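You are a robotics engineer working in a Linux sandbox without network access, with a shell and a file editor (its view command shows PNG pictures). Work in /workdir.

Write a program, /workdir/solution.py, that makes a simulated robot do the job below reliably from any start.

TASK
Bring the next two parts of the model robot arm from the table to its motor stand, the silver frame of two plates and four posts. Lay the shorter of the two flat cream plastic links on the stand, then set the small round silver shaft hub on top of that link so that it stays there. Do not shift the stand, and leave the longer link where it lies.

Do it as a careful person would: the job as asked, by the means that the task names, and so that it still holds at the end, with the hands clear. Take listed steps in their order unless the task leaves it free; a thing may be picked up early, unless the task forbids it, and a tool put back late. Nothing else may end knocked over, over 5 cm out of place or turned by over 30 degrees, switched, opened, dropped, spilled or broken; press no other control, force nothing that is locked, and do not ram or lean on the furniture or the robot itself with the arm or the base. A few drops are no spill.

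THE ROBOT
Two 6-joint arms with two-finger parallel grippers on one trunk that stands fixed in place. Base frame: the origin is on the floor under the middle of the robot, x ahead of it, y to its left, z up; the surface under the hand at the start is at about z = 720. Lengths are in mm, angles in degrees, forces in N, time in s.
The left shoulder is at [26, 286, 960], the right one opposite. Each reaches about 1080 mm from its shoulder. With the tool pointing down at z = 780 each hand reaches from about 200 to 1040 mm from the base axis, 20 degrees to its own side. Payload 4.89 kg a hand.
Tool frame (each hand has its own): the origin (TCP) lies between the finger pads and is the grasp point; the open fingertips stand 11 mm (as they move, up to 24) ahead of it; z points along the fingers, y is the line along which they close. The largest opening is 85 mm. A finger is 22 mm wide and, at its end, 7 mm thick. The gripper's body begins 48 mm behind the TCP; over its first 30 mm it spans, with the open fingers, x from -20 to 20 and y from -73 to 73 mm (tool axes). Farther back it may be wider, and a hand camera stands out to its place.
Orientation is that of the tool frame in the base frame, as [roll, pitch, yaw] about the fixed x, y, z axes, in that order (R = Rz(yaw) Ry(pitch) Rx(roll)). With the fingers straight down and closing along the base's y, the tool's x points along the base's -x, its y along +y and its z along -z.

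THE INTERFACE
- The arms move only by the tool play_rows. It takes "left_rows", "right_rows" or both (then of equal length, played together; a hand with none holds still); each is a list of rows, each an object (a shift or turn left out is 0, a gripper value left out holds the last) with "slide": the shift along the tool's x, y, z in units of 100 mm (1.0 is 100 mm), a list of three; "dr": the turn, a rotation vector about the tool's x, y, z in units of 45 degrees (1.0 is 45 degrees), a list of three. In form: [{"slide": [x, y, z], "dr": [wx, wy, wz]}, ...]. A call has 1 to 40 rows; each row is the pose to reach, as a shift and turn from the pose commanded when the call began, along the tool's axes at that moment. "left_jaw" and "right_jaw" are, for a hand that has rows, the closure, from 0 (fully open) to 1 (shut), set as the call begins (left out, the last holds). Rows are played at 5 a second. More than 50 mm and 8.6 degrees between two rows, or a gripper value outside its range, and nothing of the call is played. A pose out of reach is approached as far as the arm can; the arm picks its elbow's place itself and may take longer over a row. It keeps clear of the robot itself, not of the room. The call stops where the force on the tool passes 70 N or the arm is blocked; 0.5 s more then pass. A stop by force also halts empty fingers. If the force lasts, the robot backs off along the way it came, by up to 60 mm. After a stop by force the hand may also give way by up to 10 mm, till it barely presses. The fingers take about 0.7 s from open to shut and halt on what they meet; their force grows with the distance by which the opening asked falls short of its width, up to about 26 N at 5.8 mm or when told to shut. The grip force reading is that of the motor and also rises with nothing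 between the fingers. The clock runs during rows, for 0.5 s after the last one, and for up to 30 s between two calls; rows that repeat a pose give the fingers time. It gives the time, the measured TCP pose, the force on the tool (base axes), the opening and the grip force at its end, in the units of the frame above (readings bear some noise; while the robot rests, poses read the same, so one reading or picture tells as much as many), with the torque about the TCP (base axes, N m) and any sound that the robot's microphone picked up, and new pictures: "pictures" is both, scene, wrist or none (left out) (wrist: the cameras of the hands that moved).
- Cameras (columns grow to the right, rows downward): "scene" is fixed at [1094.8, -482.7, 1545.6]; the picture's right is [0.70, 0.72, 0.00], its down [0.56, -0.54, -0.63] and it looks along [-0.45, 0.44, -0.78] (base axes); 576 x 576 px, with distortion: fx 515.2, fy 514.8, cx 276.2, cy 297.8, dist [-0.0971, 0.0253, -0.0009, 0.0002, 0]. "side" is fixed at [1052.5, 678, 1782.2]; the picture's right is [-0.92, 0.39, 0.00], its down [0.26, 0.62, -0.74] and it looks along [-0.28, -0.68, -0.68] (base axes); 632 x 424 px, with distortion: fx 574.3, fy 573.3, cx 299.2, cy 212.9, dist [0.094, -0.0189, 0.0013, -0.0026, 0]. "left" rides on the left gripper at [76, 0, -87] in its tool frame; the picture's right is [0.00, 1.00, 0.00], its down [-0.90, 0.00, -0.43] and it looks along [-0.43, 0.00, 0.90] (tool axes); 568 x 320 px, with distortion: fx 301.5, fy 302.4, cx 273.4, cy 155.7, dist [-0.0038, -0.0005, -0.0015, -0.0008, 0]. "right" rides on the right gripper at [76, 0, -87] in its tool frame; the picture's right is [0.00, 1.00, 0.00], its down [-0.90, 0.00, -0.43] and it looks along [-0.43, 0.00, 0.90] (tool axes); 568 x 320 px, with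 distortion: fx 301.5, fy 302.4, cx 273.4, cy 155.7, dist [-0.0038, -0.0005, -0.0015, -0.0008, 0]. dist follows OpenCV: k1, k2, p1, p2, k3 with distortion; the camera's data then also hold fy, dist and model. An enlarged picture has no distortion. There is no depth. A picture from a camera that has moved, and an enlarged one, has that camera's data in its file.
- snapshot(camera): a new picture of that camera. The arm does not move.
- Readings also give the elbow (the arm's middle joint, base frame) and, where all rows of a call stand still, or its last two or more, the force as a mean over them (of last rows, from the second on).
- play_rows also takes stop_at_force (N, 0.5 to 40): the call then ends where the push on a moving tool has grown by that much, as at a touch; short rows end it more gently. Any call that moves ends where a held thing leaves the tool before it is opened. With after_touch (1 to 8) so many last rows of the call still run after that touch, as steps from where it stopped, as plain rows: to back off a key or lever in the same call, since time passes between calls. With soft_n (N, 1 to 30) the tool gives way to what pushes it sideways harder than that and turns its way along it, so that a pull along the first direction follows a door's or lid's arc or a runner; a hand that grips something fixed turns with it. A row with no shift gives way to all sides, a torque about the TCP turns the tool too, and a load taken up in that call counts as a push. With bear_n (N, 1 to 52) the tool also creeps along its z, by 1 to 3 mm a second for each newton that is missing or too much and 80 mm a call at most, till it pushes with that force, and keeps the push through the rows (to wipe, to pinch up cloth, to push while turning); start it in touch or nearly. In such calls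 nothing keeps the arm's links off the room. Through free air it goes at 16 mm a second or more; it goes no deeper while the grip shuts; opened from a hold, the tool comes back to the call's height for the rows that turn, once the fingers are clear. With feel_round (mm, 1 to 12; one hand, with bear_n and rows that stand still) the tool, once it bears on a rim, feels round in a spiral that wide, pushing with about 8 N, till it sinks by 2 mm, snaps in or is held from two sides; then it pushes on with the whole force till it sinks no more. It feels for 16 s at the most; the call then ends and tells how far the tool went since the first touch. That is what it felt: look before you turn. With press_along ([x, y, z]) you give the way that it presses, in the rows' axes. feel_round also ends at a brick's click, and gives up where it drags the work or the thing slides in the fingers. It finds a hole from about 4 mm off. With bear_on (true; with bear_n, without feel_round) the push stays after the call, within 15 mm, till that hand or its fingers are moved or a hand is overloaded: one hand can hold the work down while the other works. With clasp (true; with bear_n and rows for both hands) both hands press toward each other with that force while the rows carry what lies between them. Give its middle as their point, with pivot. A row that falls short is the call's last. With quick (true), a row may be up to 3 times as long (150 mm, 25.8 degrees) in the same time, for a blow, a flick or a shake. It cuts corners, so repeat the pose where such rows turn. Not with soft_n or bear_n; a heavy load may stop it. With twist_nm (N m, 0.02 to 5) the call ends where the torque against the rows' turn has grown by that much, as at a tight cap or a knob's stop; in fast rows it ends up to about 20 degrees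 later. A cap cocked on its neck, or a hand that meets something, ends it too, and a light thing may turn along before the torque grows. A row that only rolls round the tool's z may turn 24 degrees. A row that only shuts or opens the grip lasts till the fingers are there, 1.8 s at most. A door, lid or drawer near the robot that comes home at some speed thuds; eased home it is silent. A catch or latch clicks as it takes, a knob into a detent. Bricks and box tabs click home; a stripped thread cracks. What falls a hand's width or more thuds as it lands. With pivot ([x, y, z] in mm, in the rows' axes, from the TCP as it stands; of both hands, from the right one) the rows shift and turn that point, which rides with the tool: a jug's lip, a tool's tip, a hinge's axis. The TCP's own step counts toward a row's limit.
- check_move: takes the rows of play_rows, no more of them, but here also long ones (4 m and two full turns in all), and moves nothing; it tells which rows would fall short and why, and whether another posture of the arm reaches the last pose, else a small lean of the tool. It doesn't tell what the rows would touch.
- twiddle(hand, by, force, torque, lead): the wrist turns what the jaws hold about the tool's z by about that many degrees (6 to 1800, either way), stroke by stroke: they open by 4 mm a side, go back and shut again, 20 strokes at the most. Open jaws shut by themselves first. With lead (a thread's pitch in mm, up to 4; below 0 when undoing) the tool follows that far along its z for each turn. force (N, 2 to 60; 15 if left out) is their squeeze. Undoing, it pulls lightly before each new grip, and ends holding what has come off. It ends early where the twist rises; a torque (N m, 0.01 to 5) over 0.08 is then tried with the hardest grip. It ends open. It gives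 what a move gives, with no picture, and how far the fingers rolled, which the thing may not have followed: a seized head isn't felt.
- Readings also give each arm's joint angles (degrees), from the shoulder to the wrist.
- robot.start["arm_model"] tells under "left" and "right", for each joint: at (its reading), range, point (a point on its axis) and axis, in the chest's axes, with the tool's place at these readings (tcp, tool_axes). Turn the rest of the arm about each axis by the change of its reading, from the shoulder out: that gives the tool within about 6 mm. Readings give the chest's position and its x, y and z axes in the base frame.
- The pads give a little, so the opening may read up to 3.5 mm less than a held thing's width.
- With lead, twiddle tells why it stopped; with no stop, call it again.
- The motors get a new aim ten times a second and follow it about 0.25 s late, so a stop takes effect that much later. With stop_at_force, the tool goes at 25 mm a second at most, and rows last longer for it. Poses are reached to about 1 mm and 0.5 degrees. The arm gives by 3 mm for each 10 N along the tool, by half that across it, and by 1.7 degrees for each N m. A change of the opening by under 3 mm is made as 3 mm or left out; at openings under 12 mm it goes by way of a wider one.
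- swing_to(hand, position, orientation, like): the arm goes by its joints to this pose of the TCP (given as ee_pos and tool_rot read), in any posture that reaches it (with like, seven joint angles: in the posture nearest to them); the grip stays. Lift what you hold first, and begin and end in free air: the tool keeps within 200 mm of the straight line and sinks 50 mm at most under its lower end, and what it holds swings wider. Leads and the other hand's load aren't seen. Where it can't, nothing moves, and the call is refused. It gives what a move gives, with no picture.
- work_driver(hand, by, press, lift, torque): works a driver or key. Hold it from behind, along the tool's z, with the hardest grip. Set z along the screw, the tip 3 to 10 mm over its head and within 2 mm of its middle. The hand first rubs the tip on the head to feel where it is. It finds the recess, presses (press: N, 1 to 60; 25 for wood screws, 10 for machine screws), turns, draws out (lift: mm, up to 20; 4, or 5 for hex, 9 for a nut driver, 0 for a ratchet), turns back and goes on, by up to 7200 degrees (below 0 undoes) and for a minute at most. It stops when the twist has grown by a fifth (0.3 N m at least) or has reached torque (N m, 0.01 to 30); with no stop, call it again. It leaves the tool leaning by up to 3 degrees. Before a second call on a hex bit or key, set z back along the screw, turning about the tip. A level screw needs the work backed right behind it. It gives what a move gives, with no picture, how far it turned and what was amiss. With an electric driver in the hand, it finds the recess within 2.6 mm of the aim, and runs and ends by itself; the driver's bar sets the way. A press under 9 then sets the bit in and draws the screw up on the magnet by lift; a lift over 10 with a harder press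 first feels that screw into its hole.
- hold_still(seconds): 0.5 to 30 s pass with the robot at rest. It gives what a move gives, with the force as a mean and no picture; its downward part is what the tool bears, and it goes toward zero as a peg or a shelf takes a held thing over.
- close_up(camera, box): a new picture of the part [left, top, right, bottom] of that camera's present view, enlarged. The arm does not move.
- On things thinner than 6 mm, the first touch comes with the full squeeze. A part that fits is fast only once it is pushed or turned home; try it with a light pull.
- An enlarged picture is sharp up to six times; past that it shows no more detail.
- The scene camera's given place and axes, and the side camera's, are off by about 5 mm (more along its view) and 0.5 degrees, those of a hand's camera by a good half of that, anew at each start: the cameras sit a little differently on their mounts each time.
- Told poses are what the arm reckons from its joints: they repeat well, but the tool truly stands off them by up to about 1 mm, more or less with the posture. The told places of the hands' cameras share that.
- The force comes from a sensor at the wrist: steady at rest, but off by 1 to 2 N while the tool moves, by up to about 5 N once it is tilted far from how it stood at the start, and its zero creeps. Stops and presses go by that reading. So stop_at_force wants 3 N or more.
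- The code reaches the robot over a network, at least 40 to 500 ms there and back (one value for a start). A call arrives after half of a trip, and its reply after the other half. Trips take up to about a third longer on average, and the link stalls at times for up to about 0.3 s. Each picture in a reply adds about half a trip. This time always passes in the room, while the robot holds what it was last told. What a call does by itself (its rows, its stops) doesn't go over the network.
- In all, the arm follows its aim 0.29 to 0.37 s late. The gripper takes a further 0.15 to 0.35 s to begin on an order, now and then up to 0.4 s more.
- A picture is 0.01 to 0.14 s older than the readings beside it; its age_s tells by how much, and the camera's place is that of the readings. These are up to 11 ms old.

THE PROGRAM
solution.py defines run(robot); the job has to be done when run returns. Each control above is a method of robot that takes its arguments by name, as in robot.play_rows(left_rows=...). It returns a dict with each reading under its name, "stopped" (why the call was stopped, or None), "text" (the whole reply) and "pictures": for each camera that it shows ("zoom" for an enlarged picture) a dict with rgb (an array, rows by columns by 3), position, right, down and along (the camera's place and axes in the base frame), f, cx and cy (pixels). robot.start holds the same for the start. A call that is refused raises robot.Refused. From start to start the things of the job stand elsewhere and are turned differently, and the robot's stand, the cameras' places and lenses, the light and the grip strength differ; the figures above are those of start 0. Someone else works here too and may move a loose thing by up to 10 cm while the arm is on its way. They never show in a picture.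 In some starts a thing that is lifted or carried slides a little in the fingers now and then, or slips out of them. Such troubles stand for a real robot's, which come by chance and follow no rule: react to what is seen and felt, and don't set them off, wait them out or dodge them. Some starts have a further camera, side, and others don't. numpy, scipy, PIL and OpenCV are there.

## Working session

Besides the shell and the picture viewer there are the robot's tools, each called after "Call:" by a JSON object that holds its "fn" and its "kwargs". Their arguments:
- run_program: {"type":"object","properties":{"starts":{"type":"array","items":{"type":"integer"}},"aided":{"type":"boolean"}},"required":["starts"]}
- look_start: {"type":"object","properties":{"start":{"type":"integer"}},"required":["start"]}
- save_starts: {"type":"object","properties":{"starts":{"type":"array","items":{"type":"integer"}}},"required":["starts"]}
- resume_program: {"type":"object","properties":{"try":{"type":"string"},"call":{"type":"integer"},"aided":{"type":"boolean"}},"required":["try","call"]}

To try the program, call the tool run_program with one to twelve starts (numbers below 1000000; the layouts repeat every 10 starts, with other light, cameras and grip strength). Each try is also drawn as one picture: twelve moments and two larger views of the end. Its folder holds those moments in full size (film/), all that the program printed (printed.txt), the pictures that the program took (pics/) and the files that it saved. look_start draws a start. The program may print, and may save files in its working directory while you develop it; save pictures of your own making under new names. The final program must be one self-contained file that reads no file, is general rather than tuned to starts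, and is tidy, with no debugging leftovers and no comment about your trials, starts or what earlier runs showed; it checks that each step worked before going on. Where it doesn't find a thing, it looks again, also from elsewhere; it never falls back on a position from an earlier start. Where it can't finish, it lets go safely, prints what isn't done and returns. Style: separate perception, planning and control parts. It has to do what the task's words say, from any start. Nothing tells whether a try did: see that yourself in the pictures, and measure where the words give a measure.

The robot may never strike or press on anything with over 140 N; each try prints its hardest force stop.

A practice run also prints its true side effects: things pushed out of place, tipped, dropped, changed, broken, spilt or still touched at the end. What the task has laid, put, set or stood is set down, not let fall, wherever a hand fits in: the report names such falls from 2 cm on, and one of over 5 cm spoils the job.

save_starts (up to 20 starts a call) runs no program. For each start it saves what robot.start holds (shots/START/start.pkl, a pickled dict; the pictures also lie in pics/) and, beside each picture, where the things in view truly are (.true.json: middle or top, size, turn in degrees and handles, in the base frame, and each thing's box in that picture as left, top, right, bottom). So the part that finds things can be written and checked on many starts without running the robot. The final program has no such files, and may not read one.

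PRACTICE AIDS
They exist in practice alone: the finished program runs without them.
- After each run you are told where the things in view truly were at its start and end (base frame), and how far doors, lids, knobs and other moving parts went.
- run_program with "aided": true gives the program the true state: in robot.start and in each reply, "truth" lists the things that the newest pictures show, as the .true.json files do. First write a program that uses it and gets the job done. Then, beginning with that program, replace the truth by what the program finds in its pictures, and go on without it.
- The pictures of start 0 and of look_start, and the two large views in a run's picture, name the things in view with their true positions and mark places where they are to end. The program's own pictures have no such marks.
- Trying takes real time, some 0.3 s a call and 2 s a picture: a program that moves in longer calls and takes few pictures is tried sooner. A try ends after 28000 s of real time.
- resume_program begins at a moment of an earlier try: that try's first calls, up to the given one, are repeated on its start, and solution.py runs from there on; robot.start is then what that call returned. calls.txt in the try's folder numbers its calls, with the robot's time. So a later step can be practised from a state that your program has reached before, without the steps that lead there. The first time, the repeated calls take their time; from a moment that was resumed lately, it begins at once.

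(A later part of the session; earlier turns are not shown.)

Call:
{"fn": "run_program", "kwargs": {"starts": [110,111,112,113,114,115,116,117,118,119]}}

```text
start 110: the program ran to its end; ended at 126 s after 76 calls; force stops 0; side effects: none; picture: runs/027_start110/film.png
truly, at the start (base frame, mm): short link middle [653.0, -132.0, 728.0], turned -164.0 degrees; motor stand middle [997.0, -146.0, 799.0], turned -98.0 degrees; shaft hub middle [622.0, 30.0, 726.0], turned 55.0 degrees; left outlet box switch middle [776.0, 162.0, 750.0], turned to 10.0 degrees (shut -10.0, open 10.0); power supply plug middle [775.0, 98.0, 757.0], turned -90.0 degrees; power supply cord middle [749.0, 53.0, 735.0]; long link middle [600.0, -421.0, 728.0], turned -90.0 degrees
truly, at the end (base frame, mm): short link middle [999.0, -141.0, 887.0], turned 70.0 degrees; motor stand middle [997.0, -146.0, 799.0], turned -98.0 degrees; shaft hub middle [987.0, -173.0, 902.0], turned 56.0 degrees; printed wheel middle [772.0, -252.0, 760.0], turned to 0.0 degrees (shut 0.0, open 360.0); speed knob middle [759.0, -118.0, 752.0], turned to 0.0 degrees (shut 0.0, open 270.0); motor test rig middle [772.0, -180.0, 751.0], turned -90.0 degrees; long link middle [600.0, -421.0, 728.0], turned -90.0 degrees; direction switch middle [789.0, -125.0, 756.0], turned to -0.0 degrees (shut -25.0, open 25.0); test probe middle [754.0, -360.0, 726.0], turned -90.0 degrees; USB plug middle [848.0, -198.0, 752.0], turned -96.0 degrees; wire connector middle [980.0, -230.0, 881.0], turned -102.0 degrees; black meter lead middle [840.0, -160.0, 732.0]
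truly, parts that move: left outlet box switch turns from -10 (shut) to 10 (open) degrees: 10 at the start, 10 to 10 on the way, 10 at the end; printed wheel turns from 0 (shut) to 360 (open) degrees: 0 at the start, 0 to 0 on the way, 0 at the end; meter dial turns from 0 (shut) to 270 (open) degrees: 0 at the start, 0 to 0 on the way, 0 at the end; space bar slides from 0 (shut) to 2 (open) mm: -0 at the start, -0 to -0 on the way, -0 at the end; speed knob turns from 0 (shut) to 270 (open) degrees: 0 at the start, 0 to 0 on the way, 0 at the end; direction switch turns from -25 (shut) to 25 (open) degrees: -0 at the start, -0 to -0 on the way, -0 at the end; test button slides from 0 (shut) to 2 (open) mm: -0 at the start, -0 to -0 on the way, -0 at the end; voltage trimmer turns from 0 (shut) to 240 (open) degrees: 120 at the start, 120 to 120 on the way, 120 at the end
Done: the short link lies on the stand and the shaft hub stands on it.

start 111: the program ran to its end; ended at 126 s after 76 calls; force stops 0; side effects: none; picture: runs/027_start111/film.png
truly, at the start (base frame, mm): short link middle [552.0, 68.0, 728.0], turned -61.0 degrees; motor stand middle [997.0, -46.0, 799.0], turned -98.0 degrees; shaft hub middle [515.0, -59.0, 726.0], turned 30.0 degrees; long link middle [600.0, -321.0, 728.0], turned -90.0 degrees; printed wheel middle [772.0, -152.0, 760.0], turned to 0.0 degrees (shut 0.0, open 360.0); test probe middle [754.0, -260.0, 726.0], turned -90.0 degrees; left outlet box switch middle [776.0, 262.0, 750.0], turned to 10.0 degrees (shut -10.0, open 10.0); power supply plug middle [775.0, 198.0, 757.0], turned -90.0 degrees; motor test rig middle [772.0, -80.0, 751.0], turned -90.0 degrees; USB cable middle [862.0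, -229.0, 735.0]; USB plug middle [848.0, -98.0, 752.0], turned -96.0 degrees; speed knob middle [759.0, -18.0, 752.0], turned to 0.0 degrees (shut 0.0, open 270.0); direction switch middle [789.0, -25.0, 756.0], turned to -0.0 degrees (shut -25.0, open 25.0); wire connector middle [980.0, -130.0, 881.0], turned -102.0 degrees; power supply cord middle [749.0, 153.0, 735.0]; red meter lead middle [840.0, -415.0, 726.0]
truly, at the end (base frame, mm): short link middle [994.0, -50.0, 887.0], turned -120.0 degrees; motor stand middle [997.0, -46.0, 799.0], turned -98.0 degrees; shaft hub middle [1011.0, -21.0, 902.0], turned 40.0 degrees; long link middle [600.0, -321.0, 728.0], turned -90.0 degrees; printed wheel middle [772.0, -152.0, 760.0], turned to 0.0 degrees (shut 0.0, open 360.0); test probe middle [754.0, -260.0, 726.0], turned -90.0 degrees; motor test rig middle [772.0, -80.0, 751.0], turned -90.0 degrees; speed knob middle [759.0, -18.0, 752.0], turned to 0.0 degrees (shut 0.0, open 270.0); USB cable middle [862.0, -229.0, 735.0]
truly, parts that move: printed wheel turns from 0 (shut) to 360 (open) degrees: 0 at the start, 0 to 0 on the way, 0 at the end; left outlet box switch turns from -10 (shut) to 10 (open) degrees: 10 at the start, 10 to 10 on the way, 10 at the end; speed knob turns from 0 (shut) to 270 (open) degrees: 0 at the start, 0 to 0 on the way, 0 at the end; direction switch turns from -25 (shut) to 25 (open) degrees: -0 at the start, -0 to -0 on the way, -0 at the end; meter dial turns from 0 (shut) to 270 (open) degrees: 0 at the start, 0 to 0 on the way, 0 at the end; space bar slides from 0 (shut) to 2 (open) mm: -0 at the start, -0 to -0 on the way, -0 at the end; enter key slides from 0 (shut) to 2 (open) mm: -0 at the start, -0 to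 -0 on the way, -0 at the end; test button slides from 0 (shut) to 2 (open) mm: -0 at the start, -0 to -0 on the way, -0 at the end
Done: the short link lies on the stand and the shaft hub stands on it.

start 112: the program ran to its end; ended at 142 s after 77 calls; force stops 0; side effects: none; picture: runs/027_start112/film.png
truly, at the start (base frame, mm): short link middle [533.0, -6.0, 728.0], turned 67.0 degrees; motor stand middle [997.0, -96.0, 799.0], turned -98.0 degrees; shaft hub middle [646.0, 2.0, 726.0], turned -69.0 degrees; left outlet box switch middle [776.0, 212.0, 750.0], turned to 10.0 degrees (shut -10.0, open 10.0); power supply plug middle [775.0, 148.0, 757.0], turned -90.0 degrees; power supply cord middle [749.0, 103.0, 735.0]; long link middle [600.0, -371.0, 728.0], turned -90.0 degrees; printed wheel middle [772.0, -202.0, 760.0], turned to 0.0 degrees (shut 0.0, open 360.0); motor test rig middle [772.0, -130.0, 751.0], turned -90.0 degrees; test probe middle [754.0, -310.0, 726.0], turned -90.0 degrees; speed knob middle [759.0, -68.0, 752.0], turned to 0.0 degrees (shut 0.0, open 270.0); direction switch middle [789.0, -75.0, 756.0], turned to -0.0 degrees (shut -25.0, open 25.0); motor return lead middle [798.0, 34.0, 726.0]; power supply middle [942.0, 171.0, 745.0], turned -128.0 degrees; USB plug middle [848.0, -148.0, 752.0], turned -96.0 degrees; motor lead middle [827.0, 21.0, 726.0]
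truly, at the end (base frame, mm): short link middle [994.0, -100.0, 887.0], turned -115.0 degrees; motor stand middle [997.0, -96.0, 799.0], turned -98.0 degrees; shaft hub middle [1009.0, -69.0, 902.0], turned -69.0 degrees; printed wheel middle [772.0, -202.0, 760.0], turned to 0.0 degrees (shut 0.0, open 360.0); long link middle [600.0, -371.0, 728.0], turned -90.0 degrees; test probe middle [754.0, -310.0, 726.0], turned -90.0 degrees; motor test rig middle [772.0, -130.0, 751.0], turned -90.0 degrees; speed knob middle [759.0, -68.0, 752.0], turned to 0.0 degrees (shut 0.0, open 270.0); direction switch middle [789.0, -75.0, 756.0], turned to -0.0 degrees (shut -25.0, open 25.0); USB plug middle [848.0, -148.0, 752.0], turned -96.0 degrees; wire connector middle [980.0, -180.0, 881.0], turned -102.0 degrees
truly, parts that move: left outlet box switch turns from -10 (shut) to 10 (open) degrees: 10 at the start, 10 to 10 on the way, 10 at the end; printed wheel turns from 0 (shut) to 360 (open) degrees: 0 at the start, 0 to 0 on the way, 0 at the end; speed knob turns from 0 (shut) to 270 (open) degrees: 0 at the start, 0 to 0 on the way, 0 at the end; direction switch turns from -25 (shut) to 25 (open) degrees: -0 at the start, -0 to -0 on the way, -0 at the end; meter dial turns from 0 (shut) to 270 (open) degrees: 0 at the start, 0 to 0 on the way, 0 at the end; space bar slides from 0 (shut) to 2 (open) mm: -0 at the start, -0 to -0 on the way, -0 at the end; test button slides from 0 (shut) to 2 (open) mm: -0 at the start, -0 to -0 on the way, -0 at the end; voltage trimmer turns from 0 (shut) to 240 (open) degrees: 120 at the start, 120 to 120 on the way, 120 at the end
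Done: the short link lies on the stand and the shaft hub stands on it.

start 113: the program ran to its end; ended at 133 s after 76 calls; force stops 0; side effects: none; picture: runs/027_start113/film.png
truly, at the start (base frame, mm): short link middle [457.0, -64.0, 728.0], turned 107.0 degrees; motor stand middle [947.0, -146.0, 799.0], turned -98.0 degrees; shaft hub middle [459.0, 134.0, 726.0], turned 92.0 degrees; printed wheel middle [722.0, -252.0, 760.0], turned to 0.0 degrees (shut 0.0, open 360.0); left outlet box switch middle [726.0, 162.0, 750.0], turned to 10.0 degrees (shut -10.0, open 10.0); long link middle [550.0, -421.0, 728.0], turned -90.0 degrees; power supply plug middle [725.0, 98.0, 757.0], turned -90.0 degrees; motor test rig middle [722.0, -180.0, 751.0], turned -90.0 degrees; speed knob middle [709.0, -118.0, 752.0], turned to 0.0 degrees (shut 0.0, open 270.0); test probe middle [704.0, -360.0, 726.0], turned -90.0 degrees; direction switch middle [739.0, -125.0, 756.0], turned to -0.0 degrees (shut -25.0, open 25.0); power supply cord middle [699.0, 53.0, 735.0]; USB plug middle [798.0, -198.0, 752.0], turned -96.0 degrees; USB cable middle [812.0, -329.0, 735.0]; black meter lead middle [790.0, -160.0, 732.0]; wire connector middle [930.0, -230.0, 881.0], turned -102.0 degrees
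truly, at the end (base frame, mm): short link middle [948.0, -142.0, 887.0], turned 74.0 degrees; motor stand middle [947.0, -146.0, 799.0], turned -98.0 degrees; shaft hub middle [939.0, -173.0, 902.0], turned 27.0 degrees; printed wheel middle [722.0, -252.0, 760.0], turned to 0.0 degrees (shut 0.0, open 360.0); speed knob middle [709.0, -118.0, 752.0], turned to 0.0 degrees (shut 0.0, open 270.0); motor test rig middle [722.0, -180.0, 751.0], turned -90.0 degrees; direction switch middle [739.0, -125.0, 756.0], turned to -0.0 degrees (shut -25.0, open 25.0); wire connector middle [930.0, -230.0, 881.0], turned -102.0 degrees; USB plug middle [798.0, -198.0, 752.0], turned -96.0 degrees; test probe middle [704.0, -360.0, 726.0], turned -90.0 degrees; long link middle [550.0, -421.0, 728.0], turned -90.0 degrees; black meter lead middle [790.0, -160.0, 732.0]; USB cable middle [812.0, -329.0, 735.0]; link wire middle [818.0, -139.0, 731.0], turned -96.0 degrees; link wire middle [823.0, -144.0, 731.0], turned -96.0 degrees; link wire middle [827.0, -149.0, 731.0], turned -96.0 degrees
truly, parts that move: printed wheel turns from 0 (shut) to 360 (open) degrees: 0 at the start, 0 to 0 on the way, 0 at the end; left outlet box switch turns from -10 (shut) to 10 (open) degrees: 10 at the start, 10 to 10 on the way, 10 at the end; speed knob turns from 0 (shut) to 270 (open) degrees: 0 at the start, 0 to 0 on the way, 0 at the end; direction switch turns from -25 (shut) to 25 (open) degrees: -0 at the start, -0 to -0 on the way, -0 at the end; meter dial turns from 0 (shut) to 270 (open) degrees: 0 at the start, 0 to 0 on the way, 0 at the end; space bar slides from 0 (shut) to 2 (open) mm: -0 at the start, -0 to -0 on the way, -0 at the end; test button slides from 0 (shut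) to 2 (open) mm: -0 at the start, -0 to -0 on the way, -0 at the end; voltage trimmer turns from 0 (shut) to 240 (open) degrees: 120 at the start, 120 to 120 on the way, 120 at the end
Done: the short link lies on the stand and the shaft hub stands on it.

start 114: the program ran to its end; ended at 123 s after 76 calls; force stops 0; side effects: none; picture: runs/027_start114/film.png
truly, at the start (base frame, mm): short link middle [573.0, -262.0, 728.0], turned 141.0 degrees; motor stand middle [997.0, -146.0, 799.0], turned -98.0 degrees; shaft hub middle [619.0, -167.0, 726.0], turned 2.0 degrees; long link middle [600.0, -421.0, 728.0], turned -90.0 degrees; power supply plug middle [775.0, 98.0, 757.0], turned -90.0 degrees; power supply cord middle [749.0, 53.0, 735.0]; left outlet box switch middle [776.0, 162.0, 750.0], turned to 10.0 degrees (shut -10.0, open 10.0); speed knob middle [759.0, -118.0, 752.0], turned to 0.0 degrees (shut 0.0, open 270.0); motor return lead middle [798.0, -16.0, 726.0]; direction switch middle [789.0, -125.0, 756.0], turned to -0.0 degrees (shut -25.0, open 25.0); motor lead middle [827.0, -29.0, 726.0]; test probe middle [754.0, -360.0, 726.0], turned -90.0 degrees; motor test rig middle [772.0, -180.0, 751.0], turned -90.0 degrees; insulated screwdriver middle [744.0, -733.0, 726.0], turned 180.0 degrees
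truly, at the end (base frame, mm): short link middle [999.0, -142.0, 887.0], turned 64.0 degrees; motor stand middle [997.0, -146.0, 799.0], turned -98.0 degrees; shaft hub middle [985.0, -171.0, 902.0], turned 2.0 degrees; printed wheel middle [772.0, -252.0, 760.0], turned to 0.0 degrees (shut 0.0, open 360.0); speed knob middle [759.0, -118.0, 752.0], turned to 0.0 degrees (shut 0.0, open 270.0); long link middle [600.0, -421.0, 728.0], turned -90.0 degrees; motor test rig middle [772.0, -180.0, 751.0], turned -90.0 degrees; direction switch middle [789.0, -125.0, 756.0], turned to -0.0 degrees (shut -25.0, open 25.0); test probe middle [754.0, -360.0, 726.0], turned -90.0 degrees; USB plug middle [848.0, -197.0, 752.0], turned -96.0 degrees; wire connector middle [980.0, -230.0, 881.0], turned -102.0 degrees; black meter lead middle [840.0, -160.0, 732.0]
truly, parts that move: left outlet box switch turns from -10 (shut) to 10 (open) degrees: 10 at the start, 10 to 10 on the way, 10 at the end; speed knob turns from 0 (shut) to 270 (open) degrees: 0 at the start, 0 to 0 on the way, 0 at the end; direction switch turns from -25 (shut) to 25 (open) degrees: -0 at the start, -0 to -0 on the way, -0 at the end; printed wheel turns from 0 (shut) to 360 (open) degrees: 0 at the start, 0 to 0 on the way, 0 at the end; meter dial turns from 0 (shut) to 270 (open) degrees: 0 at the start, 0 to 0 on the way, 0 at the end; space bar slides from 0 (shut) to 2 (open) mm: -0 at the start, -0 to -0 on the way, -0 at the end; test button slides from 0 (shut) to 2 (open) mm: -0 at the start, -0 to -0 on the way, -0 at the end; voltage trimmer turns from 0 (shut) to 240 (open) degrees: 120 at the start, 120 to 120 on the way, 120 at the end
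Done: the short link lies on the stand and the shaft hub stands on it.

start 115: the program ran to its end; ended at 142 s after 76 calls; force stops 0; side effects: none; picture: runs/027_start115/film.png
truly, at the start (base frame, mm): short link middle [601.0, -143.0, 728.0], turned -127.0 degrees; motor stand middle [1047.0, -146.0, 799.0], turned -98.0 degrees; shaft hub middle [707.0, -13.0, 726.0], turned -149.0 degrees; long link middle [650.0, -421.0, 728.0], turned -90.0 degrees; power supply plug middle [825.0, 98.0, 757.0], turned -90.0 degrees; left outlet box switch middle [826.0, 162.0, 750.0], turned to 10.0 degrees (shut -10.0, open 10.0); power supply cord middle [799.0, 53.0, 735.0]
truly, at the end (base frame, mm): short link middle [1044.0, -150.0, 887.0], turned -130.0 degrees; motor stand middle [1047.0, -146.0, 799.0], turned -98.0 degrees; shaft hub middle [1065.0, -124.0, 902.0], turned -159.0 degrees; printed wheel middle [822.0, -252.0, 760.0], turned to 0.0 degrees (shut 0.0, open 360.0); long link middle [650.0, -421.0, 728.0], turned -90.0 degrees; speed knob middle [809.0, -118.0, 752.0], turned to 0.0 degrees (shut 0.0, open 270.0); motor test rig middle [822.0, -180.0, 751.0], turned -90.0 degrees; direction switch middle [839.0, -125.0, 756.0], turned to -0.0 degrees (shut -25.0, open 25.0); test probe middle [804.0, -360.0, 726.0], turned -90.0 degrees
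truly, parts that move: left outlet box switch turns from -10 (shut) to 10 (open) degrees: 10 at the start, 10 to 10 on the way, 10 at the end; printed wheel turns from 0 (shut) to 360 (open) degrees: 0 at the start, 0 to 0 on the way, 0 at the end; meter dial turns from 0 (shut) to 270 (open) degrees: 0 at the start, 0 to 0 on the way, 0 at the end; speed knob turns from 0 (shut) to 270 (open) degrees: 0 at the start, 0 to 0 on the way, 0 at the end; direction switch turns from -25 (shut) to 25 (open) degrees: -0 at the start, -0 to -0 on the way, -0 at the end; test button slides from 0 (shut) to 2 (open) mm: -0 at the start, -0 to -0 on the way, -0 at the end; voltage trimmer turns from 0 (shut) to 240 (open) degrees: 120 at the start, 120 to 120 on the way, 120 at the end; tweezers leg turns from 0 (shut) to 4 (open) degrees: -0 at the start, -0 to -0 on the way, -0 at the end
Done: the short link lies on the stand and the shaft hub stands on it.

start 116: the program ran to its end; ended at 125 s after 76 calls; force stops 0; side effects: none; picture: runs/027_start116/film.png
truly, at the start (base frame, mm): short link middle [629.0, -202.0, 728.0], turned -58.0 degrees; motor stand middle [997.0, -96.0, 799.0], turned -98.0 degrees; shaft hub middle [562.0, 63.0, 726.0], turned -109.0 degrees; long link middle [600.0, -371.0, 728.0], turned -90.0 degrees; power supply plug middle [775.0, 148.0, 757.0], turned -90.0 degrees; power supply cord middle [749.0, 103.0, 735.0]; left outlet box switch middle [776.0, 212.0, 750.0], turned to 10.0 degrees (shut -10.0, open 10.0); printed wheel middle [772.0, -202.0, 760.0], turned to 0.0 degrees (shut 0.0, open 360.0)
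truly, at the end (base frame, mm): short link middle [995.0, -99.0, 887.0], turned -112.0 degrees; motor stand middle [997.0, -96.0, 799.0], turned -98.0 degrees; shaft hub middle [1008.0, -67.0, 902.0], turned -109.0 degrees; printed wheel middle [772.0, -202.0, 760.0], turned to 0.0 degrees (shut 0.0, open 360.0); long link middle [600.0, -371.0, 728.0], turned -90.0 degrees; test probe middle [754.0, -310.0, 726.0], turned -90.0 degrees; motor test rig middle [772.0, -130.0, 751.0], turned -90.0 degrees; speed knob middle [759.0, -68.0, 752.0], turned to 0.0 degrees (shut 0.0, open 270.0); direction switch middle [789.0, -75.0, 756.0], turned to -0.0 degrees (shut -25.0, open 25.0); USB plug middle [848.0, -148.0, 752.0], turned -96.0 degrees; wire connector middle [980.0, -180.0, 881.0], turned -102.0 degrees
truly, parts that move: left outlet box switch turns from -10 (shut) to 10 (open) degrees: 10 at the start, 10 to 10 on the way, 10 at the end; printed wheel turns from 0 (shut) to 360 (open) degrees: 0 at the start, 0 to 0 on the way, 0 at the end; meter dial turns from 0 (shut) to 270 (open) degrees: 0 at the start, 0 to 0 on the way, 0 at the end; space bar slides from 0 (shut) to 2 (open) mm: -0 at the start, -0 to -0 on the way, -0 at the end; speed knob turns from 0 (shut) to 270 (open) degrees: 0 at the start, 0 to 0 on the way, 0 at the end; direction switch turns from -25 (shut) to 25 (open) degrees: -0 at the start, -0 to -0 on the way, -0 at the end; test button slides from 0 (shut) to 2 (open) mm: -0 at the start, -0 to -0 on the way, -0 at the end; voltage trimmer turns from 0 (shut) to 240 (open) degrees: 120 at the start, 120 to 120 on the way, 120 at the end
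Done: the short link lies on the stand and the shaft hub stands on it.

start 117: the program ran to its end; ended at 197 s after 117 calls; force stops 0; side effects: none; picture: runs/027_start117/film.png
truly, at the start (base frame, mm): short link middle [603.0, -87.0, 728.0], turned 63.0 degrees; motor stand middle [997.0, -146.0, 799.0], turned -98.0 degrees; shaft hub middle [652.0, 26.0, 726.0], turned -79.0 degrees; power supply plug middle [775.0, 98.0, 757.0], turned -90.0 degrees; left outlet box switch middle [776.0, 162.0, 750.0], turned to 10.0 degrees (shut -10.0, open 10.0); long link middle [600.0, -421.0, 728.0], turned -90.0 degrees; printed wheel middle [772.0, -252.0, 760.0], turned to 0.0 degrees (shut 0.0, open 360.0); power supply cord middle [749.0, 53.0, 735.0]; test probe middle [754.0, -360.0, 726.0], turned -90.0 degrees; motor test rig middle [772.0, -180.0, 751.0], turned -90.0 degrees; speed knob middle [759.0, -118.0, 752.0], turned to 0.0 degrees (shut 0.0, open 270.0); direction switch middle [789.0, -125.0, 756.0], turned to -0.0 degrees (shut -25.0, open 25.0); motor return lead middle [798.0, -16.0, 726.0]; USB plug middle [848.0, -198.0, 752.0], turned -96.0 degrees; USB cable middle [862.0, -329.0, 735.0]; wire connector middle [980.0, -230.0, 881.0], turned -102.0 degrees
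truly, at the end (base frame, mm): short link middle [999.0, -142.0, 887.0], turned 65.0 degrees; motor stand middle [997.0, -146.0, 799.0], turned -98.0 degrees; shaft hub middle [985.0, -173.0, 902.0], turned -77.0 degrees; printed wheel middle [772.0, -252.0, 760.0], turned to 0.0 degrees (shut 0.0, open 360.0); speed knob middle [759.0, -118.0, 752.0], turned to 0.0 degrees (shut 0.0, open 270.0); motor test rig middle [772.0, -180.0, 751.0], turned -90.0 degrees; long link middle [600.0, -421.0, 728.0], turned -90.0 degrees; direction switch middle [789.0, -125.0, 756.0], turned to -0.0 degrees (shut -25.0, open 25.0); test probe middle [754.0, -360.0, 726.0], turned -90.0 degrees; USB plug middle [848.0, -198.0, 752.0], turned -96.0 degrees; wire connector middle [980.0, -230.0, 881.0], turned -102.0 degrees; black meter lead middle [840.0, -160.0, 732.0]
truly, parts that move: left outlet box switch turns from -10 (shut) to 10 (open) degrees: 10 at the start, 10 to 10 on the way, 10 at the end; printed wheel turns from 0 (shut) to 360 (open) degrees: 0 at the start, 0 to 0 on the way, 0 at the end; speed knob turns from 0 (shut) to 270 (open) degrees: 0 at the start, 0 to 0 on the way, 0 at the end; direction switch turns from -25 (shut) to 25 (open) degrees: -0 at the start, -0 to -0 on the way, -0 at the end; meter dial turns from 0 (shut) to 270 (open) degrees: 0 at the start, 0 to 0 on the way, 0 at the end; space bar slides from 0 (shut) to 2 (open) mm: -0 at the start, -0 to -0 on the way, -0 at the end; test button slides from 0 (shut) to 2 (open) mm: -0 at the start, -0 to -0 on the way, -0 at the end; voltage trimmer turns from 0 (shut) to 240 (open) degrees: 120 at the start, 120 to 120 on the way, 120 at the end
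Trying again: the part slipped out of the fingers.
Done: the short link lies on the stand and the shaft hub stands on it.

start 118: the program ran to its end; ended at 153 s after 76 calls; force stops 0; side effects: none; picture: runs/027_start118/film.png
truly, at the start (base frame, mm): short link middle [624.0, -209.0, 728.0], turned 52.0 degrees; motor stand middle [997.0, -146.0, 799.0], turned -98.0 degrees; shaft hub middle [517.0, -12.0, 726.0], turned 30.0 degrees; long link middle [600.0, -421.0, 728.0], turned -90.0 degrees; printed wheel middle [772.0, -252.0, 760.0], turned to 0.0 degrees (shut 0.0, open 360.0); test probe middle [754.0, -360.0, 726.0], turned -90.0 degrees; motor test rig middle [772.0, -180.0, 751.0], turned -90.0 degrees; power supply plug middle [775.0, 98.0, 757.0], turned -90.0 degrees; speed knob middle [759.0, -118.0, 752.0], turned to 0.0 degrees (shut 0.0, open 270.0); USB cable middle [862.0, -329.0, 735.0]; power supply cord middle [749.0, 53.0, 735.0]; USB plug middle [848.0, -198.0, 752.0], turned -96.0 degrees; left outlet box switch middle [776.0, 162.0, 750.0], turned to 10.0 degrees (shut -10.0, open 10.0); red meter lead middle [840.0, -515.0, 726.0]; black meter lead middle [840.0, -160.0, 732.0]
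truly, at the end (base frame, mm): short link middle [999.0, -142.0, 887.0], turned 65.0 degrees; motor stand middle [997.0, -146.0, 799.0], turned -98.0 degrees; shaft hub middle [985.0, -172.0, 902.0], turned -40.0 degrees; printed wheel middle [772.0, -252.0, 760.0], turned to 0.0 degrees (shut 0.0, open 360.0); speed knob middle [759.0, -118.0, 752.0], turned to 0.0 degrees (shut 0.0, open 270.0); long link middle [600.0, -421.0, 728.0], turned -90.0 degrees; motor test rig middle [772.0, -180.0, 751.0], turned -90.0 degrees; direction switch middle [789.0, -125.0, 756.0], turned to -0.0 degrees (shut -25.0, open 25.0); test probe middle [754.0, -360.0, 726.0], turned -90.0 degrees; USB plug middle [848.0, -198.0, 752.0], turned -96.0 degrees; wire connector middle [980.0, -230.0, 881.0], turned -102.0 degrees; black meter lead middle [840.0, -160.0, 732.0]
truly, parts that move: printed wheel turns from 0 (shut) to 360 (open) degrees: 0 at the start, 0 to 0 on the way, 0 at the end; speed knob turns from 0 (shut) to 270 (open) degrees: 0 at the start, 0 to 0 on the way, 0 at the end; left outlet box switch turns from -10 (shut) to 10 (open) degrees: 10 at the start, 10 to 10 on the way, 10 at the end; meter dial turns from 0 (shut) to 270 (open) degrees: 0 at the start, 0 to 0 on the way, 0 at the end; space bar slides from 0 (shut) to 2 (open) mm: -0 at the start, -0 to -0 on the way, -0 at the end; direction switch turns from -25 (shut) to 25 (open) degrees: -0 at the start, -0 to -0 on the way, -0 at the end; test button slides from 0 (shut) to 2 (open) mm: -0 at the start, -0 to -0 on the way, -0 at the end; voltage trimmer turns from 0 (shut) to 240 (open) degrees: 120 at the start, 120 to 120 on the way, 120 at the end
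Done: the short link lies on the stand and the shaft hub stands on it.

start 119: the program ran to its end; ended at 138 s after 78 calls; force stops 0; side effects: none; picture: runs/027_start119/film.png
truly, at the start (base frame, mm): short link middle [572.0, -133.0, 728.0], turned 103.0 degrees; motor stand middle [997.0, -96.0, 799.0], turned -98.0 degrees; shaft hub middle [654.0, 129.0, 726.0], turned 23.0 degrees; long link middle [600.0, -371.0, 728.0], turned -90.0 degrees; test probe middle [754.0, -310.0, 726.0], turned -90.0 degrees; red meter lead middle [840.0, -465.0, 726.0]; power supply plug middle [775.0, 148.0, 757.0], turned -90.0 degrees; printed wheel middle [772.0, -202.0, 760.0], turned to 0.0 degrees (shut 0.0, open 360.0); left outlet box switch middle [776.0, 212.0, 750.0], turned to 10.0 degrees (shut -10.0, open 10.0); USB cable middle [862.0, -279.0, 735.0]; power supply cord middle [749.0, 103.0, 735.0]; wire connector middle [980.0, -180.0, 881.0], turned -102.0 degrees; meter dial middle [940.0, -296.0, 755.0], turned to 0.0 degrees (shut 0.0, open 270.0); insulated screwdriver middle [744.0, -683.0, 726.0], turned 180.0 degrees; USB plug middle [848.0, -148.0, 752.0], turned -96.0 degrees; multimeter middle [958.0, -295.0, 741.0], turned -86.0 degrees
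truly, at the end (base frame, mm): short link middle [999.0, -91.0, 887.0], turned 64.0 degrees; motor stand middle [997.0, -96.0, 799.0], turned -98.0 degrees; shaft hub middle [984.0, -121.0, 902.0], turned 97.0 degrees; printed wheel middle [772.0, -202.0, 760.0], turned to 0.0 degrees (shut 0.0, open 360.0); long link middle [600.0, -371.0, 728.0], turned -90.0 degrees; test probe middle [754.0, -310.0, 726.0], turned -90.0 degrees; motor test rig middle [772.0, -130.0, 751.0], turned -90.0 degrees; speed knob middle [759.0, -68.0, 752.0], turned to 0.0 degrees (shut 0.0, open 270.0); direction switch middle [789.0, -75.0, 756.0], turned to -0.0 degrees (shut -25.0, open 25.0); USB plug middle [848.0, -148.0, 752.0], turned -96.0 degrees; wire connector middle [980.0, -180.0, 881.0], turned -102.0 degrees
truly, parts that move: printed wheel turns from 0 (shut) to 360 (open) degrees: 0 at the start, 0 to 0 on the way, 0 at the end; left outlet box switch turns from -10 (shut) to 10 (open) degrees: 10 at the start, 10 to 10 on the way, 10 at the end; meter dial turns from 0 (shut) to 270 (open) degrees: 0 at the start, 0 to 0 on the way, 0 at the end; space bar slides from 0 (shut) to 2 (open) mm: -0 at the start, -0 to -0 on the way, -0 at the end; speed knob turns from 0 (shut) to 270 (open) degrees: 0 at the start, 0 to 0 on the way, 0 at the end; direction switch turns from -25 (shut) to 25 (open) degrees: -0 at the start, -0 to -0 on the way, -0 at the end; test button slides from 0 (shut) to 2 (open) mm: -0 at the start, -0 to -0 on the way, -0 at the end; voltage trimmer turns from 0 (shut) to 240 (open) degrees: 120 at the start, 120 to 120 on the way, 120 at the end
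Done: the short link lies on the stand and the shaft hub stands on it.
```

View /workdir/runs/027_start117/film.png

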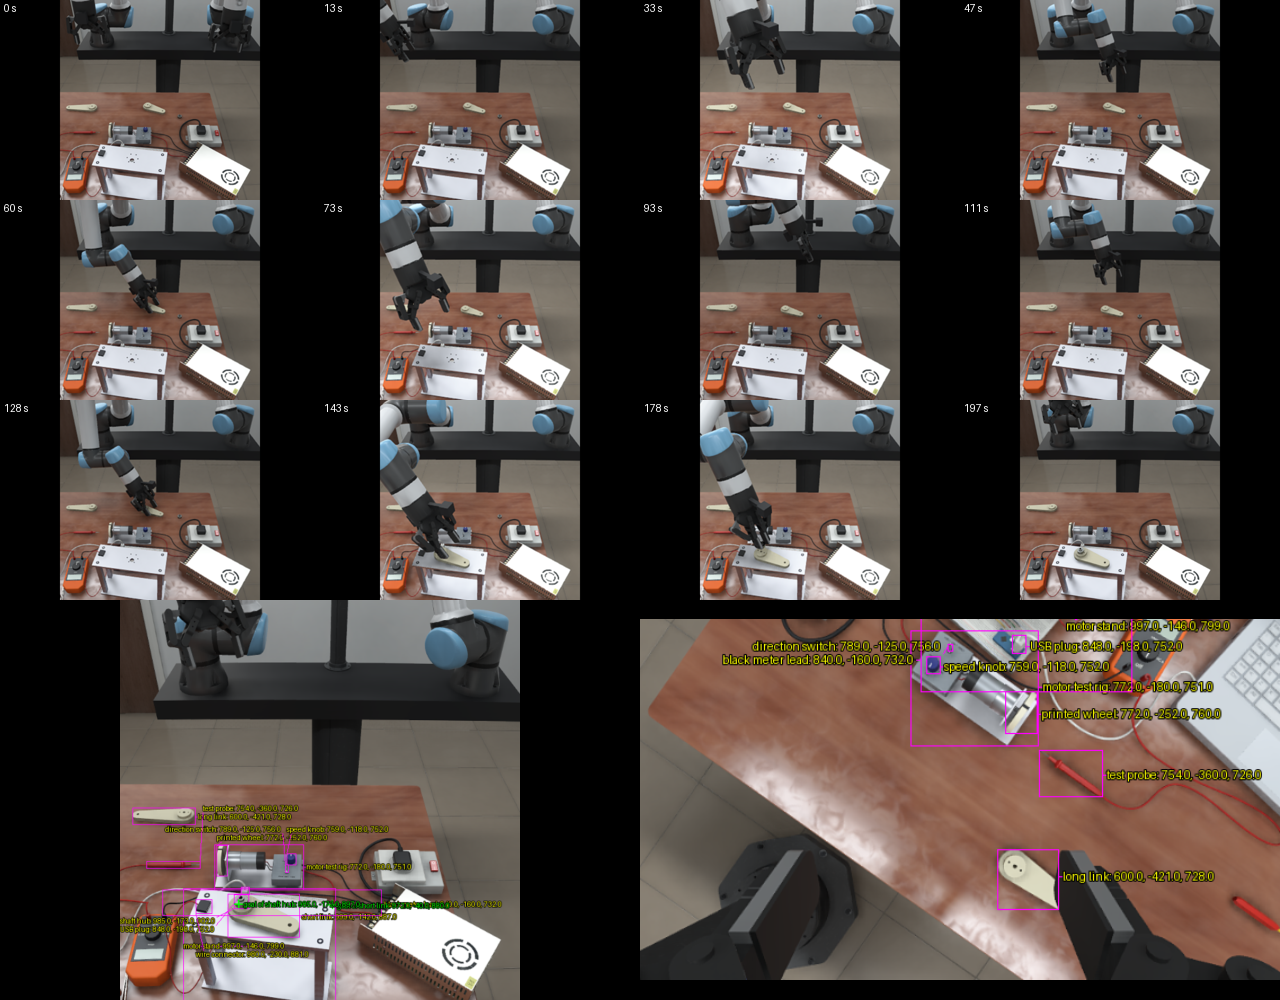

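```bash
cd /workdir && cp solution.py final_v4.py; sed -n 20,60p runs/027_start117/calls.txt | cut -c1-200; ls runs/027_start117
```

```text
20 30.8 s play_rows
21 31.0 s snapshot
22 32.7 s play_rows
23 32.9 s snapshot
24 34.8 s play_rows
25 35.0 s snapshot
26 42.1 s play_rows
27 42.3 s snapshot
28 47.3 s play_rows
29 47.5 s close_up
30 49.8 s play_rows
31 50.0 s close_up
32 54.0 s play_rows
33 57.1 s play_rows
34 57.2 s snapshot
35 60.2 s play_rows
36 61.3 s play_rows
37 63.8 s play_rows
38 65.0 s play_rows
39 65.2 s snapshot
40 67.0 s play_rows
41 68.4 s play_rows
42 69.8 s play_rows
43 73.2 s play_rows
44 73.4 s snapshot
45 77.7 s play_rows
46 77.8 s snapshot
47 80.9 s play_rows
48 81.0 s snapshot
49 84.1 s play_rows
50 84.2 s snapshot
51 86.4 s play_rows
52 86.5 s snapshot
53 88.7 s play_rows
54 88.8 s snapshot
55 91.0 s play_rows
56 91.1 s snapshot
57 93.2 s play_rows
58 93.4 s snapshot
59 95.7 s play_rows
60 95.8 s snapshot
calls.txt
film
film.png
pics
printed.txt
solution.py
```

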